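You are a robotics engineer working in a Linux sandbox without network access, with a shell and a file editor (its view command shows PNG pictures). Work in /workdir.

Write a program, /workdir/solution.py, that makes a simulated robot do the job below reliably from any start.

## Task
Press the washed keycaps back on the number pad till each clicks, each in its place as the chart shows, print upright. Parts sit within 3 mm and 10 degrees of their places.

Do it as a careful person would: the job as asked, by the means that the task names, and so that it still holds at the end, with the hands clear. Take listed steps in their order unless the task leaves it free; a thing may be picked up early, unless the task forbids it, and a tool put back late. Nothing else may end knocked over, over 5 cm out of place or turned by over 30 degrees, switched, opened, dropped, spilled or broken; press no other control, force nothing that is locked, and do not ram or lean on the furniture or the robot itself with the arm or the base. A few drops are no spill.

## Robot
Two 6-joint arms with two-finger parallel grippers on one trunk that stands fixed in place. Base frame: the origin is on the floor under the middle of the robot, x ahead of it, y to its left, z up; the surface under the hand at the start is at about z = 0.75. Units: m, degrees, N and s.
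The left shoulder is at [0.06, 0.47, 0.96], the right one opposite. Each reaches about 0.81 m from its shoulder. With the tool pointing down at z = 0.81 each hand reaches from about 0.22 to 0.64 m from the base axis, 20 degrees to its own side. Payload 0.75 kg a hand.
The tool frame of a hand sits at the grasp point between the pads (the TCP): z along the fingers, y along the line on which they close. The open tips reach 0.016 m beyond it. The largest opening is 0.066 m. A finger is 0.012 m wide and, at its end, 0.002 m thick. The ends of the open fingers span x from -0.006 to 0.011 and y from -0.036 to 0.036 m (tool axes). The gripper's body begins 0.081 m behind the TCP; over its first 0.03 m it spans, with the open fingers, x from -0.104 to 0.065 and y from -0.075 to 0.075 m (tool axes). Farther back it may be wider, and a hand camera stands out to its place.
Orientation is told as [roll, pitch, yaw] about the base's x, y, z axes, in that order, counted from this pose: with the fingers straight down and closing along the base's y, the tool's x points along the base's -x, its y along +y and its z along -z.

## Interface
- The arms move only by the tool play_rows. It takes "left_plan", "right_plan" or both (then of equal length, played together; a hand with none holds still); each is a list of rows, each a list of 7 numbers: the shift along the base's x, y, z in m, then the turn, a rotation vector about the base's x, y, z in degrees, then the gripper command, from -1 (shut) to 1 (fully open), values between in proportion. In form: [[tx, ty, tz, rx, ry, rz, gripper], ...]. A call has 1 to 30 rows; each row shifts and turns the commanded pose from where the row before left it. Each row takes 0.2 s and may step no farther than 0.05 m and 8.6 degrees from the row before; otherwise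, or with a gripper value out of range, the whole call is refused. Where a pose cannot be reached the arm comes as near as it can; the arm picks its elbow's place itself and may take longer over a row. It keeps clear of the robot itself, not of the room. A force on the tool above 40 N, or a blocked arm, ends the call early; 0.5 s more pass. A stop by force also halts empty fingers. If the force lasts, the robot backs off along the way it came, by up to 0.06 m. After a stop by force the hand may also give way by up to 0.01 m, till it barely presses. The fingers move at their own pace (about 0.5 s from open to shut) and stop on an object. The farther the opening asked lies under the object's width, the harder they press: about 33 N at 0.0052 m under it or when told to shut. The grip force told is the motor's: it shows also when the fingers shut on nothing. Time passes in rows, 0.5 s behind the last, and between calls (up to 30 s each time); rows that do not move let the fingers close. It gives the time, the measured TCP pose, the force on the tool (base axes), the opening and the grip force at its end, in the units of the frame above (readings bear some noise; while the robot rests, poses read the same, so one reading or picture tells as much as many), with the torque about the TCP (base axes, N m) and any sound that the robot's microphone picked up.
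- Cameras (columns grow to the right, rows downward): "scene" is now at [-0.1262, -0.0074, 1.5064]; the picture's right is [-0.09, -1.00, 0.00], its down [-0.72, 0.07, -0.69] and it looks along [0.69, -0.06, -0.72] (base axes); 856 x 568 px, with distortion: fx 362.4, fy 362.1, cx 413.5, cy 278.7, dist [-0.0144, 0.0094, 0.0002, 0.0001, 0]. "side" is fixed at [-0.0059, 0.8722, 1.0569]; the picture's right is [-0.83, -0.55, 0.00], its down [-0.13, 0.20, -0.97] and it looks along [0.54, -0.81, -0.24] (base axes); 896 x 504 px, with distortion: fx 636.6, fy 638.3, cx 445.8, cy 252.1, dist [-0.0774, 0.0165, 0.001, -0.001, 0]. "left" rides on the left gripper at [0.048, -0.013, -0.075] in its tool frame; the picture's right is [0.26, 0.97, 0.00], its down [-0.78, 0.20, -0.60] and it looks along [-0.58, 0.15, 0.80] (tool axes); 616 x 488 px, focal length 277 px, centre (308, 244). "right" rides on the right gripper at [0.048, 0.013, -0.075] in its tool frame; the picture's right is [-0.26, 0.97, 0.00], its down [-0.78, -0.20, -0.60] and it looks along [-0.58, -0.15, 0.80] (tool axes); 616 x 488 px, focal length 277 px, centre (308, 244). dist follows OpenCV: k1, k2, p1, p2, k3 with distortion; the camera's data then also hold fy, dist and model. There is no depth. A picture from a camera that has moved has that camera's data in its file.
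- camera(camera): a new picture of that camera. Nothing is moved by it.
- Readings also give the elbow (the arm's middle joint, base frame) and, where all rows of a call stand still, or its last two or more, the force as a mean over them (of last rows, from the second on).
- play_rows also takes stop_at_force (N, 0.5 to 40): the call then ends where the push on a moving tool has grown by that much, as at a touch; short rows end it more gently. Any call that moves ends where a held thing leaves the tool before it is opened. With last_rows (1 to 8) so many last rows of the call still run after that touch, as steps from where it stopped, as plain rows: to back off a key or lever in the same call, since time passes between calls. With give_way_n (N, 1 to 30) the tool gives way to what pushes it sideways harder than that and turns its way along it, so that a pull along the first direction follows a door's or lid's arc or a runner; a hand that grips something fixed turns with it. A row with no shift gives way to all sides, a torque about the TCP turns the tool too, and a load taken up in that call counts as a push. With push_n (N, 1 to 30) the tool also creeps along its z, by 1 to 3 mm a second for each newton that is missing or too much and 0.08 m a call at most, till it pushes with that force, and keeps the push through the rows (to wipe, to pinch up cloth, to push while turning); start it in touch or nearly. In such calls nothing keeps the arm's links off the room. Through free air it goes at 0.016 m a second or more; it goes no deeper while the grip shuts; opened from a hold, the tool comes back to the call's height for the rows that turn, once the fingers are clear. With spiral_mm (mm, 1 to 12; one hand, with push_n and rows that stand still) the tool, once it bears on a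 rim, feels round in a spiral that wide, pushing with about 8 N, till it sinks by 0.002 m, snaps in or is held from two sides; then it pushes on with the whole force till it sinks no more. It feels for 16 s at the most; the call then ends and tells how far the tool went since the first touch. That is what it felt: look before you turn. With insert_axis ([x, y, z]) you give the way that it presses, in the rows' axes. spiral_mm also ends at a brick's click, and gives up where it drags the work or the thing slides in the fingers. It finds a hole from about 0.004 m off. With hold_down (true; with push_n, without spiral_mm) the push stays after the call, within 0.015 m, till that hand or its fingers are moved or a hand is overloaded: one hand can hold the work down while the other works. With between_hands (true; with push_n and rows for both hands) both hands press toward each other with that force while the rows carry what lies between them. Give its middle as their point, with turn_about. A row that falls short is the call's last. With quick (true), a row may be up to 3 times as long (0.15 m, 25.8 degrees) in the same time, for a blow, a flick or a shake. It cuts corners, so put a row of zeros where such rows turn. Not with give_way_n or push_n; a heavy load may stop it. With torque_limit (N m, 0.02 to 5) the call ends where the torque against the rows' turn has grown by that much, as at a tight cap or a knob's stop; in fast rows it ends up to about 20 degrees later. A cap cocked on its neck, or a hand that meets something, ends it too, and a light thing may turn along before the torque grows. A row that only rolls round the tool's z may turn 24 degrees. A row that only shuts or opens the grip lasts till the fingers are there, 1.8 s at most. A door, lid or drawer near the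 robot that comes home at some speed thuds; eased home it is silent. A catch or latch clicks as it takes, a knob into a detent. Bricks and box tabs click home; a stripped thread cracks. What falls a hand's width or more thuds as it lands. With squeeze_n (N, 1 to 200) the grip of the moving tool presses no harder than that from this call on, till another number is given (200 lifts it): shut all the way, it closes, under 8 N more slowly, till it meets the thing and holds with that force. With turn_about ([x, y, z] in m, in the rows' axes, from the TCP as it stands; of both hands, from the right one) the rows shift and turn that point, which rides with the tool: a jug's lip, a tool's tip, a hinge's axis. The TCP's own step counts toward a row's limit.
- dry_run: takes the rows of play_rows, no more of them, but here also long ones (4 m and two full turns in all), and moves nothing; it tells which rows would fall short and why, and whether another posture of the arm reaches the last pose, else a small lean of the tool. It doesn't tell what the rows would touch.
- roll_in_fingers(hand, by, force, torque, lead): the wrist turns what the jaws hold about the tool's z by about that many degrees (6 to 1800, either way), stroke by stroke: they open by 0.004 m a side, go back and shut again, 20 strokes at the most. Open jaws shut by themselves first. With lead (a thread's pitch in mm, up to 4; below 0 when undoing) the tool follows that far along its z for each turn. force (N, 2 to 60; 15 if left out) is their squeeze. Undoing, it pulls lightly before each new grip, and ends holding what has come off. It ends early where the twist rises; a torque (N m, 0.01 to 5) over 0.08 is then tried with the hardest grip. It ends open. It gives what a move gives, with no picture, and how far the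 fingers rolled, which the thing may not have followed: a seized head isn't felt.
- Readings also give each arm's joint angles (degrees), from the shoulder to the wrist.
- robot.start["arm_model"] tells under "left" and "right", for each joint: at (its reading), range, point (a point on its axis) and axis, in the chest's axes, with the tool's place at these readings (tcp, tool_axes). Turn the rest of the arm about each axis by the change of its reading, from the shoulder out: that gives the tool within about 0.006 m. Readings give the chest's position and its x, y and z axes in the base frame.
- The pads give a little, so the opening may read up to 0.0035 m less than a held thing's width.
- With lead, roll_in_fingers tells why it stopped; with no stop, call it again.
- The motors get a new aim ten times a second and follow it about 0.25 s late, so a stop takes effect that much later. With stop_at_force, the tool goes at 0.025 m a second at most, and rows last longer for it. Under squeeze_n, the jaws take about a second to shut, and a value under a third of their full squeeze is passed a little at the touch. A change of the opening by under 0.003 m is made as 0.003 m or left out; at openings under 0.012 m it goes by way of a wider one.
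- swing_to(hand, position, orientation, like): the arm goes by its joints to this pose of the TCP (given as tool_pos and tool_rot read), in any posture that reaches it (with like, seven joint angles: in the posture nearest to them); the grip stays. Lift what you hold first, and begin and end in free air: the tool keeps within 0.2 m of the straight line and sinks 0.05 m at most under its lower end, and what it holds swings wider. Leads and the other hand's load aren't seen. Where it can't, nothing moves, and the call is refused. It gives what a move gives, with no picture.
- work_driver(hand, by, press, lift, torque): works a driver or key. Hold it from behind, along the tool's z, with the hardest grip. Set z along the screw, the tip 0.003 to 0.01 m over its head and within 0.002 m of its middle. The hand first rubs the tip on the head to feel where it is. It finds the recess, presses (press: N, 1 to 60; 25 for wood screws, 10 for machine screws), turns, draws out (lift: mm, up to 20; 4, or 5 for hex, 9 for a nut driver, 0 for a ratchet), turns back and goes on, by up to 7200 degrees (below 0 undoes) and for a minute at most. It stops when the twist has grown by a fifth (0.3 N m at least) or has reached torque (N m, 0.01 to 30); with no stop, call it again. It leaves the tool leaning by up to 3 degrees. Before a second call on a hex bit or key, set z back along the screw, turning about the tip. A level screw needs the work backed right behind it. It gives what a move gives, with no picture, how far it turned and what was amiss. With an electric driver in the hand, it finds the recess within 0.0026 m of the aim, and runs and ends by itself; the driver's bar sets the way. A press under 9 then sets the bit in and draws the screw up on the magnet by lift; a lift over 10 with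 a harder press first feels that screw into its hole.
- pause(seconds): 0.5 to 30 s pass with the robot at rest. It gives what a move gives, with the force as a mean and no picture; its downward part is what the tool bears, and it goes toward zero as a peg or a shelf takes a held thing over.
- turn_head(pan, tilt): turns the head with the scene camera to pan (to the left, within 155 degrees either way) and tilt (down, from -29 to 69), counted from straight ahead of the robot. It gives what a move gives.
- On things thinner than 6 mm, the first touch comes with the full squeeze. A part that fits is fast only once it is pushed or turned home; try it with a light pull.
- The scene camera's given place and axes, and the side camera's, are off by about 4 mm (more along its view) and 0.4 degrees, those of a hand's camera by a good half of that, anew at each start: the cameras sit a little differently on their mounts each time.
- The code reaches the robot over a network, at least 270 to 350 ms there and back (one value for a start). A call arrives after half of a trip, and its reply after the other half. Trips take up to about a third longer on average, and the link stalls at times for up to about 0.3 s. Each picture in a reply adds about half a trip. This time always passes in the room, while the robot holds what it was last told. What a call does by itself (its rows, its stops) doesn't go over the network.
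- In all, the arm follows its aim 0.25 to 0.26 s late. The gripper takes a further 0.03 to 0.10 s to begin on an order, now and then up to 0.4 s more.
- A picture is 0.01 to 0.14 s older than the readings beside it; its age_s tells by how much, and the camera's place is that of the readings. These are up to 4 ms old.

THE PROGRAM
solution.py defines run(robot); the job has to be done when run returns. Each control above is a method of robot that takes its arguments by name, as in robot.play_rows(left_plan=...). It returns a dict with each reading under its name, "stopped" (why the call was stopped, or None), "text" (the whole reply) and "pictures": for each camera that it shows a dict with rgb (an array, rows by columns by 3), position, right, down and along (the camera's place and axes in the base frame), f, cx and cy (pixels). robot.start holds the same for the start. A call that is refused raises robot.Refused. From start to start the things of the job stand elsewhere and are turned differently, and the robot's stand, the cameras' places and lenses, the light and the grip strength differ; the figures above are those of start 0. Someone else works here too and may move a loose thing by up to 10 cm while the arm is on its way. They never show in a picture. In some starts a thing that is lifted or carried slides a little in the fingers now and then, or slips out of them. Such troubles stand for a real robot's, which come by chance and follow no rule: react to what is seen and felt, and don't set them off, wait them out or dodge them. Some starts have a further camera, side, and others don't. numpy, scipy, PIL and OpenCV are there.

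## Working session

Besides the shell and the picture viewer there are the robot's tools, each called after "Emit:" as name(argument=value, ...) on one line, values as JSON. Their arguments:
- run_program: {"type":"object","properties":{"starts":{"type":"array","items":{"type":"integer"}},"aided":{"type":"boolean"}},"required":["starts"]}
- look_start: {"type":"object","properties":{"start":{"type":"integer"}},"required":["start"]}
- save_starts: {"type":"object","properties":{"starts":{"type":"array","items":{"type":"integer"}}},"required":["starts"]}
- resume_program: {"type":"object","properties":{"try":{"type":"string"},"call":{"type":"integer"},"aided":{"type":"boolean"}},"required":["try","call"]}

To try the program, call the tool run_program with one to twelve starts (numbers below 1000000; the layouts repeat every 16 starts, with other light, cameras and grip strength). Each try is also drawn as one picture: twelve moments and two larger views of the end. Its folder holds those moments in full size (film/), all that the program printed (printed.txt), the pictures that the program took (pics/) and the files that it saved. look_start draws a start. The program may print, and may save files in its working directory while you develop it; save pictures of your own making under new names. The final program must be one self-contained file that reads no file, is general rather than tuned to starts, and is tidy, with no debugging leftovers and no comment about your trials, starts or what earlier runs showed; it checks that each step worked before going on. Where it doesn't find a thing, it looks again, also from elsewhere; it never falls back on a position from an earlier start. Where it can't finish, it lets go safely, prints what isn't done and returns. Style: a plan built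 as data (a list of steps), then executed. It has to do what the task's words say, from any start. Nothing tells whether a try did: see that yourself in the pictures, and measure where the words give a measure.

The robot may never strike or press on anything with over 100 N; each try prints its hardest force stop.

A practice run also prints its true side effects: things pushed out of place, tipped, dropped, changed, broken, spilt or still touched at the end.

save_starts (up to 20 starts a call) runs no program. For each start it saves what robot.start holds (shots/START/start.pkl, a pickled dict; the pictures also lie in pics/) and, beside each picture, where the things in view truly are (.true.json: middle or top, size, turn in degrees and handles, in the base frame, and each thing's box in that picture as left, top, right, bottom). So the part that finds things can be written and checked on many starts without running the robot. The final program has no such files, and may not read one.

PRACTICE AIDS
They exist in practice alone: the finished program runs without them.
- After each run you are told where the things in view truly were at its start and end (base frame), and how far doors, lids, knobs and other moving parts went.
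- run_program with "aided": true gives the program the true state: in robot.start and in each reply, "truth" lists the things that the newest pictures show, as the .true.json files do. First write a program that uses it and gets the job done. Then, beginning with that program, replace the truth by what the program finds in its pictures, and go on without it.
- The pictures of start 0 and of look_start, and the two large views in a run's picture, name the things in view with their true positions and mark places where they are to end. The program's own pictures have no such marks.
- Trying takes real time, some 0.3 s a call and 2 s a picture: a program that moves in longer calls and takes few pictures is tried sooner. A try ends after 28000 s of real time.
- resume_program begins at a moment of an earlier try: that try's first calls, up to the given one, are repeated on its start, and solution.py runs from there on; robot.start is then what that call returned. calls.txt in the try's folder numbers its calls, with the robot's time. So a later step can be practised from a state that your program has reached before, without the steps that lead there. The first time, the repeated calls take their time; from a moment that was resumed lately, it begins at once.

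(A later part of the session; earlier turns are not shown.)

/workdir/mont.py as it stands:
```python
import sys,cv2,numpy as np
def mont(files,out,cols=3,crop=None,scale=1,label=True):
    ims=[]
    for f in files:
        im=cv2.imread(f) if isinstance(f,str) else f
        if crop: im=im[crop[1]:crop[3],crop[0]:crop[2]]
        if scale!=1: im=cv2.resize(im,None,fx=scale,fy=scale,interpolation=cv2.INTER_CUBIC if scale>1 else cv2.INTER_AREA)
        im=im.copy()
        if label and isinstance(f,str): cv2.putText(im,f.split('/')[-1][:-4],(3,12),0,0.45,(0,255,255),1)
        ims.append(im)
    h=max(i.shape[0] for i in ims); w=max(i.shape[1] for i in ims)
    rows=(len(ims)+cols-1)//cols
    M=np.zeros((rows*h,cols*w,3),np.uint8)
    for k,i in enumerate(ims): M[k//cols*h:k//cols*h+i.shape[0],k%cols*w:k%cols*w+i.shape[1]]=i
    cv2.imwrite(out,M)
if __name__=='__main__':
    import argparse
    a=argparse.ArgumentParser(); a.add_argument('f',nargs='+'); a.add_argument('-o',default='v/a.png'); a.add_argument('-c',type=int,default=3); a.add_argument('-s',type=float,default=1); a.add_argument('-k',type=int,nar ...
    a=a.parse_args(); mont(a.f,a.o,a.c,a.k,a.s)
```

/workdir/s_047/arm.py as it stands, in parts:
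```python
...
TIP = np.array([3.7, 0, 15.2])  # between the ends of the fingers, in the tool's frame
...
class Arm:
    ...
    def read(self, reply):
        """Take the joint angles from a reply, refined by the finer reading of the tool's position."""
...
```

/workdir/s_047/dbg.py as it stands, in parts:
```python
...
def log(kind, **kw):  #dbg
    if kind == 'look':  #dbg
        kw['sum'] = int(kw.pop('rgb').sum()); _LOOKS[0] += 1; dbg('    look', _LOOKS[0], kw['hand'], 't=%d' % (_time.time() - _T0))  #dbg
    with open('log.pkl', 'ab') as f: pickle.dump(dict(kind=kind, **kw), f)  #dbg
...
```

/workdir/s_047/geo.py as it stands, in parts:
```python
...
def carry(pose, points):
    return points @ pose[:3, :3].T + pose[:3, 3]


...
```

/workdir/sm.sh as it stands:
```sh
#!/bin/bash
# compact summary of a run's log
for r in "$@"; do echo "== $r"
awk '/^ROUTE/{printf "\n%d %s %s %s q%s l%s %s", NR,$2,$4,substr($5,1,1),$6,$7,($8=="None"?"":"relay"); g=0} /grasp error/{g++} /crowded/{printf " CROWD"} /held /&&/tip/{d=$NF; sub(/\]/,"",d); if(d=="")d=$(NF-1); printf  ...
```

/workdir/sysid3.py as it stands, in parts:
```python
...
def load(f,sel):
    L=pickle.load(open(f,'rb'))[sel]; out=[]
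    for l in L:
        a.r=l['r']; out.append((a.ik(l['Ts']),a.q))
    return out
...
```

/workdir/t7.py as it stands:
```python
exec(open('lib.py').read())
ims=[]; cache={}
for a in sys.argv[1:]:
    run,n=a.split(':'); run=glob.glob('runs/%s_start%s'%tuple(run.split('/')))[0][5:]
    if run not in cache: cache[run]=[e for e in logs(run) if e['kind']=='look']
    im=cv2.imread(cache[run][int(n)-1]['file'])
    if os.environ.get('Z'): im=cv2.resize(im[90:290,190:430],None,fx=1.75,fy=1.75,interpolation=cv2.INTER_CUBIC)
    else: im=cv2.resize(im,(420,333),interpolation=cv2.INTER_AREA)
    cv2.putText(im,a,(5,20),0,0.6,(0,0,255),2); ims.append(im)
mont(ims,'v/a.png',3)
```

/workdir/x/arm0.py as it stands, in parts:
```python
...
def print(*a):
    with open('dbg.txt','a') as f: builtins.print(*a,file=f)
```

```bash
cd /workdir; ./sm.sh 047_start127 | cut -c1-260 | tail -5; n=$(grep -n "^ROUTE two" runs/047_start127/dbg.txt | head -1 | cut -d: -f1); sed -n "$n,+75p" runs/047_start127/dbg.txt | cut -c1-190
```

```text
639 one 1.5 l q270 l0 g1 d-9.2 m0.97 o o c p20*
668 plus 7.7 l q90 l-10/-11 g3 d-7.9 m0.96 o o c STEM 0.93 0.65 [-1.01 0.36 -0.44 0.07 0.18 0.98] f f f p20*
707 eight 36.6 r q90 l-15 relay g1 d-7.3 m0.97
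717 eight 26.8 l q90 l-10 g4 d-7.9 m0.98 CROWD o o STEM 0.98 0.80 [ 3.4 -1.52 3.12 -0.5 0.96 -0.53] f f f p20*
754 two 26.2 l q180 l5 g2 d-11.5 m0.98 CROWD o RETRY !785:the left arm was stopped in row 4 (left hand): the held thing left the !786:a move of the left arm was refused: it found no way there; nothing mov !787:a move of the left arm was refused: it found no wa
ROUTE two cost 26.2 left 180 5 None t=1950
    look 162 left t=1956
      found two match 0.96 share 1.00 sharp 1.8 [  5.38  -0.06 -67.57 497.04 494.3  766.85]
    look 163 left t=1962
      found two match 0.97 share 1.00 sharp 2.6 [  5.03  -0.29 -67.87 495.05 490.21 767.14]
      grasp error [ 1.65 -1.72  1.11] [ 2.25 -0.97 -0.95]
      grasp error [0.84 0.34 0.82] [ 0.03 -0.97 -0.76]
    look 164 left t=1972
      held two match 0.98 share 0.98 [20.25  3.74  0.21  1.33 -1.53  3.62] opening 18.5 tip [  0.93  -1.2  -11.53]
    look 165 left t=1978
      track 0.98 [-0.19  0.03 -0.01]
      pad 13 of 13 score 0.96 edge 0.94/84 [-0.92  1.57  1.54 -4.55  0.45 -5.96]
    crowded
    look 166 left t=1983
      track 0.98 [-0.21  0.02 -0.01]
      pad 9 of 9 score 0.94 edge 0.92/76 [ 0.08  0.21 -0.27  2.43 -2.18  0.24]
    over [-3.46  2.77  6.14] [-0.13 -0.24  0.25]
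      steer [-4.    4.05 -7.87]
      steer [ 3.11 -1.08  0.53]
      steer [ 1.96 -1.27  1.31]
      steer [-0.57 -0.15 -3.66]
      steer [ 4.96 -3.48  7.79]
      steer [ 2.27 -0.63  4.2 ]
      steer [ 2.98 -1.07  4.49]
      steer [-0.29 -0.26  2.73]
      steer [ 0.27 -0.43  3.14]
      steer [ 0.38 -0.12  1.09]
    look 167 left t=2011
      track 0.98 [-1.66  0.19 -0.3 ]
RETRY two
      NOTE ['stopped in row 4 (left hand): the held thing left the tool; the commanded pose is now the measured one'] 0.0 [534.38 210.6  828.28]
TROUBLE the left arm was stopped in row 4 (left hand): the held thing left the tool; the commanded pose is now the measured one 
TROUBLE a move of the left arm was refused: it found no way there; nothing moved 
TROUBLE a move of the left arm was refused: it found no way there; nothing moved 
TROUBLE a move of the left arm was refused: it found no way there; nothing moved 
TROUBLE a move of the left arm was refused: it found no way there; nothing moved 
TROUBLE a move of the left arm was refused: it found no way there; nothing moved 
TROUBLE a move of the left arm was refused: it found no way there; nothing moved 
TROUBLE a move of the left arm was refused: it found no way there; nothing moved 
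TROUBLE a move of the left arm was refused: it found no way there; nothing moved 
TROUBLE a move of the left arm was refused: it found no way there; nothing moved 
TROUBLE a move of the left arm was refused: it found no way there; nothing moved 
TROUBLE a move of the left arm was refused: it found no way there; nothing moved 
TROUBLE a move of the left arm was refused: it found no way there; nothing moved 
TROUBLE a move of the left arm was refused: it found no way there; nothing moved 
TROUBLE a move of the left arm was refused: it found no way there; nothing moved 
TROUBLE a move of the left arm was refused: it found no way there; nothing moved 
TROUBLE a move of the left arm was refused: it found no way there; nothing moved 
TROUBLE a move of the left arm was refused: it found no way there; nothing moved 
TROUBLE a move of the left arm was refused: it found no way there; nothing moved 
TROUBLE a move of the left arm was refused: it found no way there; nothing moved 
TROUBLE a move of the left arm was refused: it found no way there; nothing moved 
TROUBLE a move of the left arm was refused: it found no way there; nothing moved 
TROUBLE a move of the left arm was refused: it found no way there; nothing moved 
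TROUBLE a move of the left arm was refused: it found no way there; nothing moved 
```

```bash
cd /workdir && n=$(grep -n "^ROUTE four" runs/047_start125/dbg.txt | head -1 | cut -d: -f1); sed -n "$n,+50p" runs/047_start125/dbg.txt | cut -c1-150
```

```text
ROUTE four cost 7.9 right 180 0 [  0.     0.   180.   290.     0.   762.36] t=96
    look 12 right t=106
      found four match 0.97 share 1.00 sharp 1.8 [  -2.12   -0.01  -92.6   482.88 -235.61  766.1 ]
    look 13 right t=112
      found four match 0.98 share 1.00 sharp 2.4 [  -1.73   -0.34  -93.09  483.76 -235.73  766.94]
      grasp error [-1.13 -1.21 -1.2 ] [1.24 1.04 1.25]
      grasp error [-0.39 -0.57 -1.1 ] [0.56 0.34 1.12]
    look 14 right t=124
      held four match 0.97 share 0.97 [ 0.53  0.35 -0.35 -0.54 -0.37  0.7 ] opening 17.5 tip [  1.08   0.1  -10.33]
      down 3 [0.47 1.31 2.61] [0.1, -0.3, -1.0]
      down 9 [1.02 2.52 6.8 ] [-2.3, -3.0, 5.2]
CHECK 50
ROUTE four cost 1.4 left 180 -10 None t=146
    look 15 left t=158
      found four match 0.98 share 0.93 sharp 1.9 [   1.8    -1.24 -179.61  289.77    5.89  759.07]
    look 16 left t=165
TROUBLE the four cap is not where it was 
    look 17 left t=171
STRAY search four [289.77   5.89]
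    look 18 left t=176
      found four match 0.97 share 0.87 sharp 1.5 [   3.27   -0.67 -175.78  224.25  -61.67  757.86]
    look 19 left t=184
      found four match 0.97 share 0.95 sharp 1.5 [   2.58   -1.28 -175.59  224.44  -61.94  757.86]
    look 20 left t=190
    look 21 right t=204
      found four match 0.97 share 0.87 sharp 1.5 [  -1.31   -4.09 -176.13  221.16  -66.76  759.13]
    look 22 left t=217
    look 23 left t=223
    look 24 left t=230
      pad 17 of 17 score 0.94 edge 1.00/110 [-0.16  0.27  0.17 -2.02 -1.11 -0.55]
    ON STEM 0.05 0.76 [ 2.37 -7.11  2.32 -1.95  0.66 -1.55]
      pad 17 of 17 score 0.95 edge 1.00/108 [-0.27 -0.04  0.05  0.3   0.47 -0.04]
    ON STEM -0.01 0.80 [-3.88 -5.84  1.26 -1.31 -0.31 -0.74]
      pad 17 of 17 score 0.95 edge 1.00/114 [ 0.31 -0.08 -0.03 -0.69 -0.7  -0.51]
    ON STEM 0.11 0.57 [ 6.16 20.78  2.5   1.04 -3.34 10.66]
      stray -0.31 [-14.09  34.7    7.98]
    look 25 left t=235
    look 26 left t=241
    look 27 right t=256
      found slash match 0.97 share 0.94 sharp 1.6 [  -0.15    1.42  -94.06  431.6  -174.33  763.86]
      found minus match 0.98 share 0.93 sharp 1.4 [  -0.81    0.54  -23.39  490.86 -176.73  764.17]
    look 28 left t=269
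    look 29 right t=280
    look 30 left t=291
      found lock match 0.95 share 0.95 sharp 1.3 [   1.95    1.62 -104.58  513.32  305.36  764.36]
    look 31 right t=302
      found zero match 0.98 share 1.00 sharp 1.7 [  -2.34   -0.42 -115.76  414.1  -302.11  769.3 ]
      found seven match 0.97 share 1.00 sharp 1.5 [  -2.45    0.31 -102.98  424.24 -234.25  766.7 ]
      found six match 0.96 share 1.00 sharp 1.3 [  -0.33    0.83   -1.86  479.27 -300.56  765.24]
      found minus match 0.93 share 1.00 sharp 1.2 [   1.18    0.64  -22.05  490.22 -174.8   763.86]
      found slash match 0.94 share 0.97 sharp 1.4 [   0.7     1.29  -94.91  431.38 -171.52  764.04]
```

```bash
cd /workdir && ./sm.sh 047_start127 | cut -c1-230 | grep -A2 '!' | head -12; cat > t17.py <<'E'
exec(open('lib.py').read())
R=[]
for run in sorted(glob.glob('runs/04[67]_*')+glob.glob('runs/038_*')):
    last=None
    with open(run+'/log.pkl','rb') as f:
        while 1:
            try: e=pickle.load(f)
            except EOFError: break
            if e['kind']=='look': last=e
            if e['kind']=='held':
                h=inv(last['pose'])@e['pose']; t=np.degrees(np.arcsin(h[1,2])); R.append(t)
                if abs(t)>7: print(run[5:],e['key'],'roll %.1f'%t,'opening',last['opening'],carry(inv(h),TIP))
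print(len(R),np.percentile(np.abs(R),[50,90,95,99]))
E
python3 t17.py; python3 - <<'E'
import pickle,zlib,glob,numpy as np
for run in sorted(glob.glob('/workdir/runs/047_*')):
    _,st,_=pickle.loads(zlib.decompress(bytes.fromhex(open(run+'/states.pkl').readline())))
    r=st['room']; print(run[-3:],[int(200+2*np.argmax(r[i]>0)) for i in (250,325,400,475,550)],[int(r[i,25]) for i in (250,325,400,475,550)])
E
```

```text
337 minus 14.8 l q0 l-30 !348:the left arm was stopped in row 3 (left hand): the held thing left the
350 STRAY search minus [345.53 -37.01]
354 minus 16.7 l q0 l-30 g2 d-3.0 m0.95 o !377:the left arm was stopped in row 4 (left hand): the held thing left the
379 STRAY search minus [584.5 173.61] STEM 0.97 0.86 [ 0.43 3.98 0.1 0.15 -0.03 1.02] STEM 0.98 0.97 [ 1.76 -0.12 -3.32 -0.04 -0.06 0.85] f f f p20*
405 three 1.6 l q270 l5 g5 d-9.1 m0.97 o o o c p20*
--
754 two 26.2 l q180 l5 g2 d-11.5 m0.98 CROWD o RETRY !785:the left arm was stopped in row 4 (left hand): the held thing left the !786:a move of the left arm was refused: it found no way there; nothing mov !787:a move of the left a
038_start10 six roll -9.6 opening 17.2 [-1.   -0.05 -7.56]
038_start8 slash roll -7.3 opening 17.2 [-1.77 -0.21 -6.67]
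038_start8 slash roll -8.3 opening 17.2 [-1.56 -0.15 -7.11]
046_start100 five roll 9.8 opening 16.9 [ 0.12 -0.23 -7.83]
046_start107 nine roll 9.6 opening 17.3 [ -0.42   3.15 -11.71]
047_start117 enter roll -10.0 opening 36.0 [ -1.39  -0.31 -11.33]
047_start127 dot roll 7.4 opening 16.8 [ 1.05 -0.01 -6.97]
047_start127 two roll 20.3 opening 18.5 [  0.93  -1.2  -11.53]
580 [0.68 2.27 3.56 7.57]
116 [218, 218, 218, 218, 218] [34, 34, 34, 34, 34]
117 [224, 222, 224, 224, 224] [28, 30, 28, 28, 28]
118 [224, 224, 226, 224, 226] [26, 28, 26, 28, 26]
119 [220, 218, 220, 218, 220] [32, 34, 32, 34, 32]
120 [222, 222, 222, 224, 224] [30, 30, 30, 28, 28]
121 [220, 218, 218, 218, 218] [32, 34, 34, 34, 34]
122 [220, 218, 218, 216, 216] [32, 34, 34, 36, 36]
123 [220, 218, 218, 216, 214] [32, 34, 34, 36, 38]
124 [216, 214, 214, 214, 212] [36, 38, 38, 38, 40]
125 [216, 216, 216, 218, 218] [36, 36, 36, 34, 34]
126 [218, 218, 220, 220, 222] [34, 33, 32, 32, 30]
127 [226, 224, 224, 222, 222] [26, 28, 28, 30, 30]
```

```bash
cd /workdir && python3 t7.py 047/127:163 047/127:164 047/127:166 047/127:167 047/125:18 047/125:21
```

```text
(no output)
```

View /workdir/v/a.png

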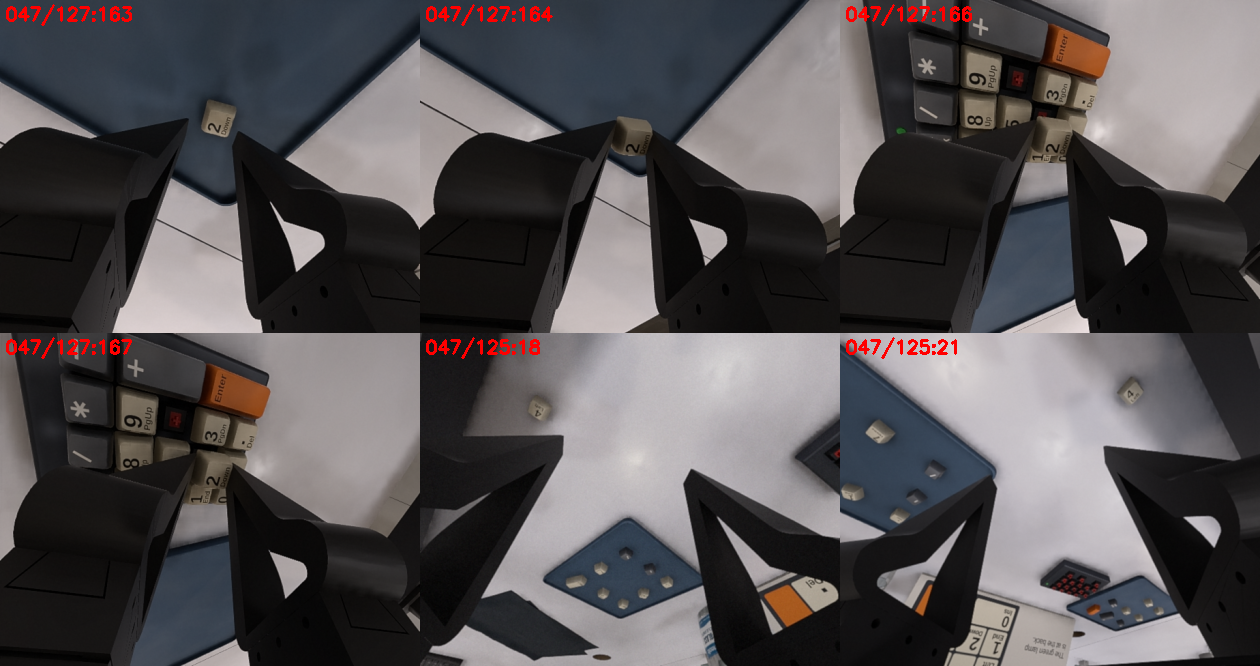

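```bash
cd /workdir; ls; wc -l s/*.py; cat build.sh; cat ed.py
```

```text
a1.py
a2.py
a3.py
a4.py
an4.py
body.py
build.sh
cal1.py
cal2.py
cal3.py
cal4.py
cap0.py
capviews.pkl
capviews2.pkl
dev.py
ds.py
ds2.py
e1.py
ed.py
fing.py
geo0.py
kin0.py
lib.py
lib0.py
lib1.py
lib2.py
lib3.py
lint.py
mkleg.py
mont.py
montage.py
p1.py
p2.py
p3.py
p4.py
padcases.pkl
padviews.pkl
pics
plt.py
rect.py
runs
s
s_021
s_025
s_038
s_039
s_040
s_045
s_046
s_047
shots
sm.sh
solution.py
start0
stiff.py
sweep.py
sweep2.py
sysid.py
sysid2.py
sysid3.py
t1.py
t10.py
t11.py
t12.py
t13.out
t13.py
t14.py
t15.py
t16.py
t17.py
t18.py
t19.py
t2.py
t20.py
t21.py
t22.py
t23.py
t24.py
t25.py
t26.py
t27.py
t28.py
t29.py
t3.py
t4.py
t5.py
t6.py
t7.py
t8.py
t9.py
tpl0.pkl
tpl0.py
tpl1.py
v
x
   239 s/arm.py
    36 s/dbg.py
    63 s/geo.py
    17 s/head.py
   740 s/job.py
    50 s/legends.py
    99 s/parts.py
   101 s/plan.py
    48 s/scene.py
   501 s/see.py
  1894 total
#!/bin/bash
# usage: build.sh [extra file]   (FINAL=1 strips the debug lines)
cd /workdir; P="s/head.py s/dbg.py s/geo.py s/parts.py s/legends.py s/see.py s/scene.py s/arm.py s/plan.py s/job.py $1"
if [ -n "$FINAL" ]; then cat $P | grep -v '#dbg$' > solution.py; else cat $P > solution.py; fi
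python3 lint.py && wc -l solution.py
def sub(f,a,b):
    s=open(f).read(); assert a in s,(f,a); open(f,'w').write(s.replace(a,b))
def between(f,a,b,new):
    s=open(f).read(); i=s.index(a); j=s.index(b,i+1) if b else len(s); open(f,'w').write(s[:i]+new+s[j:])
```

```bash
cd /workdir; cat s/job.py
```

```text
# ---------------------------------------------------------------- the job

LIGHT_SQUEEZE, FIRM_SQUEEZE = 7, 33
PRESSES = (20, 27)


class Job:
    """What is known of the pad and the caps, and the steps that the plan is made of."""

    def __init__(self, robot):
        self.robot = robot
        self.arms = [Arm(robot, 'left'), Arm(robot, 'right')]
        self.working = None  # the arm that is out of its resting place
        self.held = None  # key and pose in the tool's frame of the cap in the working hand
        self.caps = {}  # poses of the loose caps
        self.last_seen = {}  # where on the table to begin looking for a cap
        self.seated = set()
        self.askew = False  # whether a seated cap has looked out of place
        self.doubtful = set()  # caps that have come off their stems, or may have
        self.pads = {}  # the pad's pose as each arm has it; their readings differ by millimetres and degrees
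        self.pad_lost, self.in_trouble = True, False
        self.trays, self.pad_hint, self.wall, self.room = [], None, None, None
        self.groped = []  # points where the fingers have felt for a stray cap
        self.setbacks = collections.Counter()  # how often each way of doing a step has led to trouble

    # ------------------------------------------------------------ moving about

    @staticmethod
    def resting_place(arm):
        return shift(330, 560 * arm.side, TABLE + 210) @ DOWN

    def use(self, arm):
        """Make room for an arm: only one is out of its resting place at a time."""
        if self.working not in (None, arm):
            self.working.go(self.resting_place(self.working))
        self.working = arm

    def look_at(self, point, height=85, angles=(0, 45, -45, 90, -90), arms=None, ahead=10):
        """Bring the handier camera over a point of the table. Gives the arm and its picture, or None."""
        options = []
        for arm, angle, lean in itertools.product(arms or self.arms, angles, (0, 20, -20, 40, -40)):
            outward = np.degrees(np.arctan2(*(point - arm.shoulder[:2])[::-1]))
            tool = (shift(*point, TABLE + 15) @ yaw(outward + angle) @ pitch(lean) @ shift(ahead, 0, height - 15)
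                    @ DOWN @ shift(*-TIP))
            cost = strain(arm, tool, self.wall) + (lean - 5) ** 2 / 300 + abs(angle - angles[0]) / 45
            options.append((cost + 0.5 * (arm is not self.working), arm, tool))
        cost, arm, tool = min(options, key=lambda option: option[0])
        if not np.isfinite(cost):
            return None
        self.use(arm)
        arm.gap = OPEN
        arm.go(tool)
        return arm, arm.look()

    # ------------------------------------------------------------ finding things

    def wake(self):
        """Swing both arms aside and measure how their cameras sit."""
        for arm in self.arms:
            arm.swing(self.resting_place(arm))
        for arm in self.arms:
            self.use(arm)
            for y, angle in (330, 90), (250, 90), (250, 130), (150, 60):
                arm.go(shift(290, y * arm.side, TABLE + 100) @ yaw(-angle * arm.side) @ DOWN)
                if arm.calibrate(arm.look()):
                    break
            arm.go(self.resting_place(arm))
            self.working = None

    def survey_table(self):
        """Find the trays and the free part of the table with the head camera."""
        for pan, tilt in (0, 52), (15, 48), (-15, 48):
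            self.robot.turn_head(pan=pan, tilt=tilt)
            self.trays, self.pad_hint, self.room = overview(self.robot.camera(camera='scene')['pictures']['scene'])
            if len(self.trays) == 2:
                break
        if not self.trays:
            raise Trouble('no tray is to be seen')
        far = np.vstack([tray[np.argsort(tray[:, 0])[2:]] for tray in self.trays])
        self.wall = np.polyfit(far[:, 1], far[:, 0], 1)
        dbg('trays', [t.mean(0) for t in self.trays], 'pad', self.pad_hint, 'wall', self.wall)  #dbg

    def table_points(self, first):
        """Points that cover the table in front of the robot, from the nearest to a given one."""
        points = [np.array([x, y]) for y in range(-480, 481, 120) for x in np.linspace(290, np.polyval(self.wall, y) - 40, 3)]
        return [first] + sorted(points, key=lambda point: norm(point - first))

    def note_pad(self, arm, pad):
        if not self.pads or norm((pad - self.pads[arm])[:2, 3]) > 15:
            self.pads = dict.fromkeys(self.arms, pad)
        self.pads[arm] = pad

    def locate_pad(self):
        """Look for the pad all over the table, unless its place is known."""
        if not self.pad_lost:
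            return
        middle = np.mean([tray.mean(0) for tray in self.trays], 0)
        first = self.pads[self.working or self.arms[0]][:2, 3] if self.pads else middle if self.pad_hint is None else self.pad_hint
        for point in self.table_points(first):
            if sight := self.look_at(point, 110):
                arm, view = sight
                pad = find_pad(view, shift(*point, TABLE - PAD_FOOT), 110, self.seated)
                if pad is not None:
                    dbg('PAD', to_vector(pad))  #dbg
                    self.pads, self.pad_lost = dict.fromkeys(self.arms, pad), False
                    return
        raise Trouble('the pad is not to be found')

    def loose(self):
        return [key for key in CHART if key not in self.seated]

    def note_caps(self, found):
        """Take note of loose caps, and forget those that were thought to lie in their places."""
        found = {key: cap for key, cap in found.items()
                 if key not in self.seated and self.is_open(cap[:2, 3]) and not self.is_on_pad(cap[:2, 3], 0)}
        self.caps = {key: cap for key, cap in self.caps.items()
                     if all(norm(middle_of(cap) - middle_of(other)) > 14 for other in found.values())} | found
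        self.last_seen.update({key: cap[:2, 3] for key, cap in found.items()})

    def is_on_pad(self, point, margin):
        return any(inset(carry(pad, CASE)[:, :2], point) > -margin for pad in self.pads.values())

    def is_open(self, point):
        """Whether a point lies among the trays or on the bare table, and not on or close to other things."""
        room, beyond = self.room.flat[norm(MAP[..., :2] - point, axis=-1).argmin()], point[0] - np.polyval(self.wall, point[1])
        return len(self.trays) < 2 or inset(np.vstack(self.trays), point) > -25 or beyond < 70 and room > max(beyond, 12)

    def is_on_tray(self, point):
        return any(inset(tray, point) > 0 for tray in self.trays)

    def floor_at(self, point):
        """The height of the tray or the table at a point, as the arms read it."""
        return TABLE + (4 if self.is_on_tray(point) else -2)

    def spot_caps(self, view, point, radius):
        self.note_caps(find_caps(view, self.loose(), shift(*point, self.floor_at(point) + CAP_HEIGHT), radius))

    def locate_caps(self):
        """Read the caps on the trays."""
        for tray in self.trays:
            for corner in tray:
                point = tray.mean(0) + 0.33 * (corner - tray.mean(0))
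                if len(self.caps) < len(self.loose()) and (sight := self.look_at(point)):
                    self.spot_caps(sight[1], point, 80)
        dbg('CAPS', len(self.caps))  #dbg

    def search_table(self, key, point, oddities):
        """Look for a cap around a point, and then closely at whatever has its colour. What has its colour
        and is no cap lying flat joins the oddities."""
        if not (sight := self.look_at(point, 120)):
            return
        self.spot_caps(sight[1], point, 110)
        for blob in blobs(sight[1], key, point, 125):
            known = oddities + [middle_of(cap)[:2] for cap in self.caps.values()]
            if key in self.caps or any(norm(blob - other) < 14 for other in known) or self.is_on_pad(blob, 3):
                continue
            if self.is_open(blob) and (closer := self.look_at(blob)):
                self.spot_caps(closer[1], blob, 30)
                if key not in self.caps:
                    blob = next(iter(blobs(closer[1], key, blob, 25)), None)
                    found = {} if blob is None else find_lying(closer[1], key, blob, self.floor_at(blob))
                    self.note_caps(found)
                    oddities += [blob] * (blob is not None and not found)

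    def search(self, key):
        """Look for a cap on the pad and all over the table, starting where it was last. If it lies on the pad
        or askew, clear it away from there."""
        dbg('STRAY search', key, self.last_seen.get(key))  #dbg
        if self.setbacks['search', key] < 2:
            points, oddities = self.table_points(self.last_seen.get(key, self.trays[0].mean(0))), []
            turn_of_pad = 0 if self.is_on_pad(points[0], 15) else 1 if self.is_on_pad(points[0], 120) else 4
            for count, point in enumerate(points):
                if count == turn_of_pad and key in self.last_seen and self.search_pad(key, 0.48):
                    return
                self.search_table(key, point, oddities)
                if key in self.caps:
                    return
            if any(self.clear_oddity(key, point) for point in oddities) or self.search_pad(key, 0.15):
                return
        self.setbacks['search', key] += 1
        raise Trouble(f'the {key} cap is not to be found')

    def look_around(self, point):
        """Views of a point from up to three sides, all by the same arm."""
        views, arms = [], self.arms
        for angle in 0, 75, -75:
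            if sight := self.look_at(point, 95, (angle, 0.7 * angle, 1.4 * angle), arms, -12):
                arms = sight[:1]
                views.append(sight[1])
        return views

    def spot_stray(self, sights, key, points):
        """The likeliest middle of a stray cap among points in the pad's frame, and how likely it is."""
        pad = self.pads[self.working]
        tried = [carry(inv(pad), point) for point in self.groped]
        middle, score = find_stray(sights, key, points, self.seated, self.caps, tried)
        return carry(pad, middle), score

    def search_pad(self, key, least_score):
        """If a cap lies on its stem press it home, and if elsewhere on the pad take it off. True if it was there."""
        sights = []
        for view in self.look_around(self.pads[self.working or self.arms[0]][:2, 3]):
            sights.append((view, self.sight_pad(self.working, view, False)))
            if height_on_stem(view, key, sights[-1][1]) is not None:
                self.press_in_place(key)
                return True
        if not sights:
            return False
        points = grid(80, 90, 0.5).reshape(-1, 1, 3) + [0, 4, 0] + box((0,), (0,), range(3, 14, 2))
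        points[..., 2] += np.maximum(relief(points, self.seated), PAD_FOOT)
        middle, score = self.spot_stray(sights, key, points)
        if score < least_score or not self.is_on_pad(middle[:2], 16):
            return False
        self.clear_away([self.working], key, middle)
        return True

    def clear_oddity(self, key, point):
        """If something of a cap's colour and size lies askew at a point of the table, move it. True if so."""
        views = self.look_around(point)
        if len(views) < 2:
            return False
        pad = self.pads[self.working]
        points = grid(20, 20, 0.5).reshape(-1, 1, 3) + [*point, self.floor_at(point)] + box((0,), (0,), range(8, 21, 2))
        middle, score = self.spot_stray([(view, pad) for view in views], key, carry(inv(pad), points))
        if score < 0.25:
            return False
        self.clear_away([self.working], key, middle)
        return True

    def sight_cap(self, arm, key, close):
        """Measure a loose cap that should lie under the hand."""
        view, near = arm.look(), self.caps.pop(key)
        floor = self.floor_at(near[:2, 3])
        if is_upright(near):
            near = shift(0, 0, floor + CAP_HEIGHT - near[2, 3]) @ near
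            found = find_caps(view, [key], near, 4, 0, 0.62) if close else find_caps(view, self.loose(), near, 35)
            if key not in found and (blob := next(iter(blobs(view, key, near[:2, 3], 25)), None)) is not None:
                found |= find_lying(view, key, blob, floor)
        else:
            found = find_caps(view, self.loose(), shift(*middle_of(near)[:2], floor + CAP_HEIGHT), 20, least_match=0.85)
            cap = follow_lying(view, key, resting(key, near, floor), 12 if close else 40)
            if cap is not None and not is_taken(middle_of(cap), found):
                found = {key: cap} | found
        self.note_caps(found)
        if key not in self.caps or norm(to_vector(inv(near) @ found[key]) / [30, 30, 30, 40, 40, 40]) > 1:
            raise Trouble(f'the {key} cap is not where it was')
        return found[key]

    def sight_held(self, arm, view):
        """Measure how the cap sits in the fingers. True if it is there and held well enough."""
        key, held = self.held
        before = arm.pose @ held
        fits = [fit_cap(view, key, before, before, (3, 3, 3, 1.5, 1.5, 1.5))]
        if fits[0][1] < 0.85:
            fits += [fit_cap(view, key, hint, before, (15, 15, 15, 5, 5, 5))
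                     for _, hint in legend_hints(view, [key], before, 4, 30)[:3]]
        pose, match, share = max(fits, key=lambda fit: fit[1] + 0.3 * fit[2])
        dbg('      held', key, 'match %.2f share %.2f' % (match, share), to_vector(inv(before) @ pose), 'opening', arm.opening, 'tip', carry(inv(pose) @ arm.pose, TIP))  #dbg
        log('held', key=key, before=before, pose=pose)  #dbg
        if match > 0.65:
            self.held = key, inv(arm.pose) @ pose
        return match > 0.65 and grip_depth(self.held[1]) > 3

    def check_grip(self, arm, view):
        if not self.sight_held(arm, view):
            raise Trouble(f'the {self.held[0]} cap does not sit in the fingers as it should')

    def has_slid(self, arm, view):
        key, held = self.held
        before = arm.pose @ held
        pose, match = fit_print(view, key, before, (0.2, 0.2, 1, 1, 1, 0.1))
        dbg('      track %.2f' % match, to_vector(inv(before) @ pose)[2:5])  #dbg
        return match < 0.65 or norm(to_vector(inv(before) @ pose)[2:5] / [2.5, 0.35, 0.35]) > 1

    def sight_pad(self, arm, view, close):
        """Measure the pad under the hand; if it is not where it was, look for it in the same picture."""
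        before = self.pads[arm]
        if self.held:
            view = view.without([(arm.pose @ self.held[1], SHAPES[self.held[0]])])
        pad, count = fit_pad(view, before, self.seated, *([(0.7, 0.7, 1, 1.5, 1.5, 1), 3] if close else []))
        if count < (2 if close else 6):
            pad = find_pad(view, before, 120, self.seated)
        if pad is None:
            self.pad_lost = True
            raise Trouble('the pad is not where it was')
        log('pad', before=before, pose=pad, seated=set(self.seated))  #dbg
< truncated lines 289-416 >
...elf.groped.clear()
        self.put_aside(arm)

    def holding(self, arm, cap):
        """The tool's pose that brings the held cap to a pose, leaning a little if the arm falls short."""
        outward = yaw(np.degrees(np.arctan2(*(cap[:2, 3] - arm.shoulder[:2])[::-1])))
        pivot = shift(*carry(cap, SOCKET)) @ outward
        for lean in range(7):
            tool = pivot @ pitch(-lean) @ inv(pivot) @ cap @ inv(self.held[1])
            if arm.inverse(tool)[1] < np.radians(66.5):
                return tool
        raise Trouble(f'the {self.held[0]} cap cannot be brought there in this grip')

    def steer(self, arm, cap, free=True):
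        """Bring the held cap's socket to where a close pose has it. Gives the error that is left."""
        return arm.nudge(cap @ inv(self.held[1]), carry(self.held[1], SOCKET), free)

    def let_go(self, arm, more=RELEASE):
        self.held = None
        arm.set_gap(min(arm.opening + more, OPEN))

    def put_down(self, arm, spot):
        """Lower the held cap till it meets the table, and leave it there."""
        key = self.held[0]
        arm.go(raised(self.holding(arm, spot)))
        arm.approach(self.holding(arm, spot), 14)
        for lower in range(3, 30, 6):
            error = self.steer(arm, shift(0, 0, -lower) @ spot, False)
            dbg('      down', lower, error, arm.reply[arm.hand + '_contact_force'])  #dbg
            if error[2] > 4 or arm.load > 20:
                break
        arm.relax()
        cap = arm.pose @ self.held[1]
        self.last_seen[key] = cap[:2, 3]
        if cap[2, 2] > 0.97:
            self.note_caps({key: levelled(cap, cap[2, 3])})
        self.let_go(arm, 10)
        arm.rise(18)
        arm.go(raised(arm.pose), pace=20)

    def put_aside(self, arm):
        """Put the held cap down on the handiest free spot, tilted as it is."""
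        arm.go(raised(arm.pose), pace=20)
        key, held = self.held
        cap = shift(*-arm.pose[:3, 3]) @ arm.pose @ held
        spots = self.free_spots() @ resting(key, cap, -CAP_HEIGHT)
        costs = handling_costs(arm, spots @ inv(held), self.wall) + norm((spots @ inv(held) - arm.pose)[:, :3], axis=(1, 2)) / 100
        self.put_down(arm, spots[costs.argmin()])

    def hover(self, arm, key):
        """Bring the held cap high over its place, and measure both."""
        for _ in range(3):
            arm.go(raised(self.holding(arm, self.pads[arm] @ place(key))))
            if self.has_slid(arm, view := arm.look()):
                self.check_grip(arm, view)
            pad = self.sight_pad(arm, view, False)
            if norm((raised(self.holding(arm, pad @ place(key))) - arm.pose)[:2, 3]) < 20:
                return
        raise Trouble('the pad keeps moving')

    def line_up(self, arm, key, height, tolerance):
        """Bring the held cap straight over its seat, by that height or a little more. True if it is there.
        It is moved sideways while it is still higher than its neighbours."""
        over = place(key, SEATED_TOP + height + 1.7)
        arm.approach(self.holding(arm, self.pads[arm] @ over), max(6, CAP_HEIGHT + 3 - height))
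        for _ in range(7):
            if self.has_slid(arm, view := arm.look()):
                return False
            pad = self.sight_pad(arm, view, True)
            off = inv(pad @ over) @ arm.pose @ self.held[1]
            x, y, z = carry(off, SOCKET) - SOCKET
            dbg('    over', np.array([x, y, z]), to_vector(off)[:3])  #dbg
            if np.hypot(x, y) < tolerance and abs(z) < 1.8 and abs(heading(off)) < 2:
                return True
            if np.hypot(x, y) > 10:
                return False
            for above, sideways, upright in [(z, 1.3, 4)] * bool(z > 4 and np.hypot(x, y) > 1.5) + [(0, 0.8 * tolerance, 1.5)]:
                for _ in range(6):
                    error = self.steer(arm, shift(0, 0, above) @ pad @ over)
                    dbg('      steer', error)  #dbg
                    if norm(error[:2]) < sideways and abs(error[2]) < upright:
                        break
        return False

    def press_until_click(self, arm, key):
        """Press harder and harder, and ease off. Gives how far the fingertips went aside under the load."""
        goal, start = arm.joints, carry(arm.pose, TIP)
        try:
            for force in PRESSES:
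                if not arm.clicked:
                    arm.press(goal, force)
            slide = (carry(arm.pose, TIP) - start)[:2]
            arm.relax()
        finally:
            if arm.clicked:
                self.seated.add(key)
        return slide

    def press_held(self, arm, key):
        """Lower the held cap on to its stem and press, unless it is held far off its middle. True if it has
        found the stem."""
        for _ in range(4):
            error = self.steer(arm, self.pads[arm] @ place(key), False)
            dbg('    contact', error, arm.reply[arm.hand + '_contact_force'], arm.opening)  #dbg
            if arm.clicked or norm(error[:2]) < 1.1 and error[2] < 2.8:
                break
        if not arm.clicked and norm(error[:2]) > 1.5:
            return False
        if norm(carry(inv(self.held[1]), TIP)[:2]) > 6 and not arm.clicked:
            return error[2] < 2.8
        arm.grip(FIRM_SQUEEZE)
        self.press_until_click(arm, key)
        if arm.clicked:
            return True
        self.check_grip(arm, view := arm.look())
        off = carry(inv(self.sight_pad(arm, view, True) @ place(key)) @ arm.pose @ self.held[1], SOCKET) - SOCKET
        dbg('    NO CLICK at', off)  #dbg
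        return norm(off[:2]) < 1.5 and off[2] < 2.3

    def press_loose(self, arm, key):
        """Press a cap that lies loose on its stem home with the shut fingers, or with their lower corner
        if they lean. Pushed beside its stem a cap rocks; the next push is then made farther the other way.
        A cap that has clicked before need not do so again."""
        opening, aside = arm.gap, np.zeros(3)
        for _ in range(2 if key in self.seated else 4):
            view = arm.look()
            pad = self.sight_pad(arm, view.without([(self.pads[arm] @ place(key, SEATED_TOP + 2), SHAPES[key])], 6), True)
            if (height := height_on_stem(view, key, pad)) is None:
                raise Trouble(f'the {key} cap does not lie on its stem')
            seat = pad @ place(key)
            tip = TIP - [6.5 * np.clip((inv(seat) @ arm.pose)[2, 0] / 0.14, -1, 1), 0, 0]
            on_top = shift(*seat[:3, 3] + aside - carry(arm.pose, tip)) @ arm.pose
            arm.set_gap(0)
            for above in height + 3, 0:
                for _ in range(6):
                    error = arm.nudge(shift(0, 0, above) @ on_top, tip, above > 0)
                    dbg('    FINGERTIP', error)  #dbg
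                    if norm(error[:2]) < 0.9:
                        break
            slide = self.press_until_click(arm, key)
            dbg('    slide', slide)  #dbg
            arm.rise(12)
            if arm.clicked:
                return
            aside[:2] -= 1.2 * slide / max(norm(slide), 1)
            arm.set_gap(opening)
        if key not in self.seated:
            raise Trouble(f'the {key} cap does not click')

    def press_in_place(self, key):
        """Come down over a cap that lies on its stem, and press it home."""
        self.locate_pad()
        options = [(grip.cost + handling_costs(arm, self.pads[arm] @ place(key) @ grip.tool, self.wall)
                    + seating_cost(key, grip, ()) + self.setback_costs('seat', key, arm, [grip])[0], arm, grip)
                   for arm in self.arms for grip in grips(key)]
        cost, arm, grip = min(options, key=lambda option: option[0])
        if not np.isfinite(cost):
            raise Trouble(f'the place of the {key} cap is out of reach')
        self.setbacks['seat', key, arm.hand, grip.quarter] += 1
        self.use(arm)
        arm.gap, arm.clicked = grip_width(key, inv(grip.tool)) + CLEARANCE, False
        arm.go(raised(self.pads[arm] @ place(key) @ grip.tool))
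        arm.approach(self.sight_pad(arm, arm.look(), False) @ place(key) @ grip.tool, GRIP_DEPTH + 12)
        self.press_loose(arm, key)
        arm.go(raised(arm.pose), pace=20)

    def seat(self, arm, key, crowded):
        """Bring the held cap on to its stem and press it home. Where seated caps leave no room for the
        fingers, it is let go with the fingertips just over them and slips down between them."""
        arm.clicked = False
        for _ in range(4):
            self.hover(arm, key)
            if crowded:
                dbg('    crowded')  #dbg
                if self.line_up(arm, key, grip_depth(self.held[1]), 0.65):
                    break
            elif all(is_crowded(key, shift(x, 0, 0) @ self.held[1], self.seated) for x in (-1.5, 0, 1.5)):
                raise Trouble(f'the {key} cap is held so that the fingers have no room')
            elif self.line_up(arm, key, STEM_TOP + CAP_HEIGHT - SEATED_TOP + 0.5, 0.8) and self.press_held(arm, key):
                break
            dbg('RETRY', key)  #dbg
            arm.rise(12)
        else:
            raise Trouble(f'the {key} cap did not find its stem')
        self.last_seen[key] = arm.pose[:2, 3]
        self.let_go(arm)
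        arm.rise(SEATED_TOP + 12 - carry(inv(self.pads[arm]) @ arm.pose, TIP)[2])
        if key not in self.seated:
            self.press_loose(arm, key)
        arm.go(raised(arm.pose), pace=20)
        self.askew |= min(self.print_matches(arm, arm.look()).values(), default=1) < 0.5

    def move_on(self, key):
        """Bring a cap from where it lies on to its stem, or to a spot from where that can be done.
        If it lies where no proper grip works, it is first taken anyhow to the bare table."""
        dbg('CHECK', checkpoint(self))  #dbg
        step = self.taking(key)
        if self.setbacks[step, key] > 2 or not (route := self.route(key)):
            self.setbacks[step, key] = 0
            self.clear_away(self.arms, key, middle_of(self.caps.pop(key)))
            return
        arm, grip, tool, spot = route
        try:
            self.pick(arm, key, tool)
            if spot is None:
                step = 'seat'
                self.seat(arm, key, lacks_room(key, grip, self.seated))
            else:
                self.put_down(arm, spot)
                self.setbacks['detour', key] += 1
        except Trouble:
            self.setbacks.update([(step, key), (step, key, arm.hand, grip.quarter)])
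            raise

    def mount(self, key):
        """Bring a cap from wherever it is on to its stem."""
        for _ in range(12):
            if key in self.seated:
                return
            self.locate_pad()
            if key in self.caps:
                self.move_on(key)
            else:
                self.search(key)
        raise Trouble(f'no way was found to bring the {key} cap to its place')

    def inspect(self):
        """Look at the pad from several sides. Caps whose print shows in no view do not count as seated;
        they are doubtful, and so are those near where one was heard to come off."""
        self.locate_pad()
        views = self.look_around(self.pads[self.working or self.arms[0]][:2, 3])
        matches = [self.print_matches(self.working, view) for view in views]
        off = {key for key in self.seated if max((seen[key] for seen in matches if key in seen), default=1) < 0.5}
        for arm in self.arms:
            self.doubtful |= {key for key in self.seated for point in arm.pops
                              if np.all(abs(carry(inv(self.pads[arm] @ place(key)), point))[:2] < 30 + stretch(key))}
            arm.pops = []
        dbg('STRAY inspect', off, self.doubtful)  #dbg
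        self.seated, self.doubtful, self.askew = self.seated - off, self.doubtful | off, False

    def inspect_if_in_doubt(self):
        if self.askew or any(arm.pops for arm in self.arms):
            self.inspect()

    def recover(self):
        """After trouble: get the working hand clear and empty."""
        arm = self.working
        if arm is None or not self.in_trouble:
            self.in_trouble = False
            return
        if self.held:
            self.last_seen[self.held[0]] = arm.pose[:2, 3]
            if self.held[0] in self.seated or arm.opening < 6:
                self.let_go(arm)
        if arm.aim is None:
            arm.get_clear()
        elif carry(arm.pose, TIP)[2] < CRUISE - 10:
            arm.rise(15)
            arm.go(raised(arm.pose), pace=20)
        arm.look()  #dbg
        self.setbacks['recover'] += 1
        if self.held and arm.opening > 6 and self.setbacks['recover'] < 5:
            self.put_aside(arm)
        elif self.held:
            self.let_go(arm)
        self.in_trouble, self.setbacks['recover'] = False, 0

    def rest(self):
        self.use(None)


# In this order each cap can be held on two sides that have no neighbour yet, but for the last three,
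# which are guided by neighbours on all four sides.
ORDER = ['four', 'lock', 'star', 'dot', 'five', 'slash', 'minus', 'three', 'nine',
         'seven', 'enter', 'zero', 'one', 'plus', 'eight', 'two', 'six']
Step = collections.namedtuple('Step', 'action arguments vital', defaults=((), False))
MOUNTING = [step for key in ORDER for step in (Step(Job.mount, (key,)), Step(Job.inspect_if_in_doubt))]
PLAN = [
    Step(Job.wake, vital=True),
    Step(Job.survey_table, vital=True),
    Step(Job.locate_caps),
    Step(Job.locate_pad, vital=True),
    *MOUNTING,
    Step(Job.inspect),
    *MOUNTING,
]
TRIES = 8


def attempt(job, step):
    """Carry out a step, getting the hand clear after each trouble. True if the step is done."""
    for _ in range(TRIES):
        try:
            job.recover()
            step.action(job, *step.arguments)
            return True
        except (Trouble, ValueError, IndexError, cv2.error) as trouble:
            dbg('TROUBLE', trouble, '' if isinstance(trouble, Trouble) else __import__('traceback').format_exc())  #dbg
            print(f'Trouble: {trouble}.')
            job.in_trouble = True
            if 'not to be found' in str(trouble): return False  #dbg
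    return False


def repairs(job):
    """Further steps for the doubtful caps."""
    off, on = sorted(job.doubtful - job.seated), sorted(job.doubtful & job.seated)
    job.doubtful.clear()
    return [Step(Job.mount, (key,)) for key in off] + [Step(Job.press_in_place, (key,)) for key in on]


def run(robot):
    robot = Counting(robot)  #dbg
    failures = 0  #dbg
    job, plan = Job(robot), PLAN
    while plan:
        step, *plan = plan
        if not attempt(job, step):
            failures += 1  #dbg
            if failures > 1: break  #dbg
            if step.vital:
                break
        plan = repairs(job) + plan
    attempt(job, Step(Job.rest))
    print('Not done: these caps are not on the pad: ' + ', '.join(job.loose()) if job.loose() else 'All caps are on the pad.')
```

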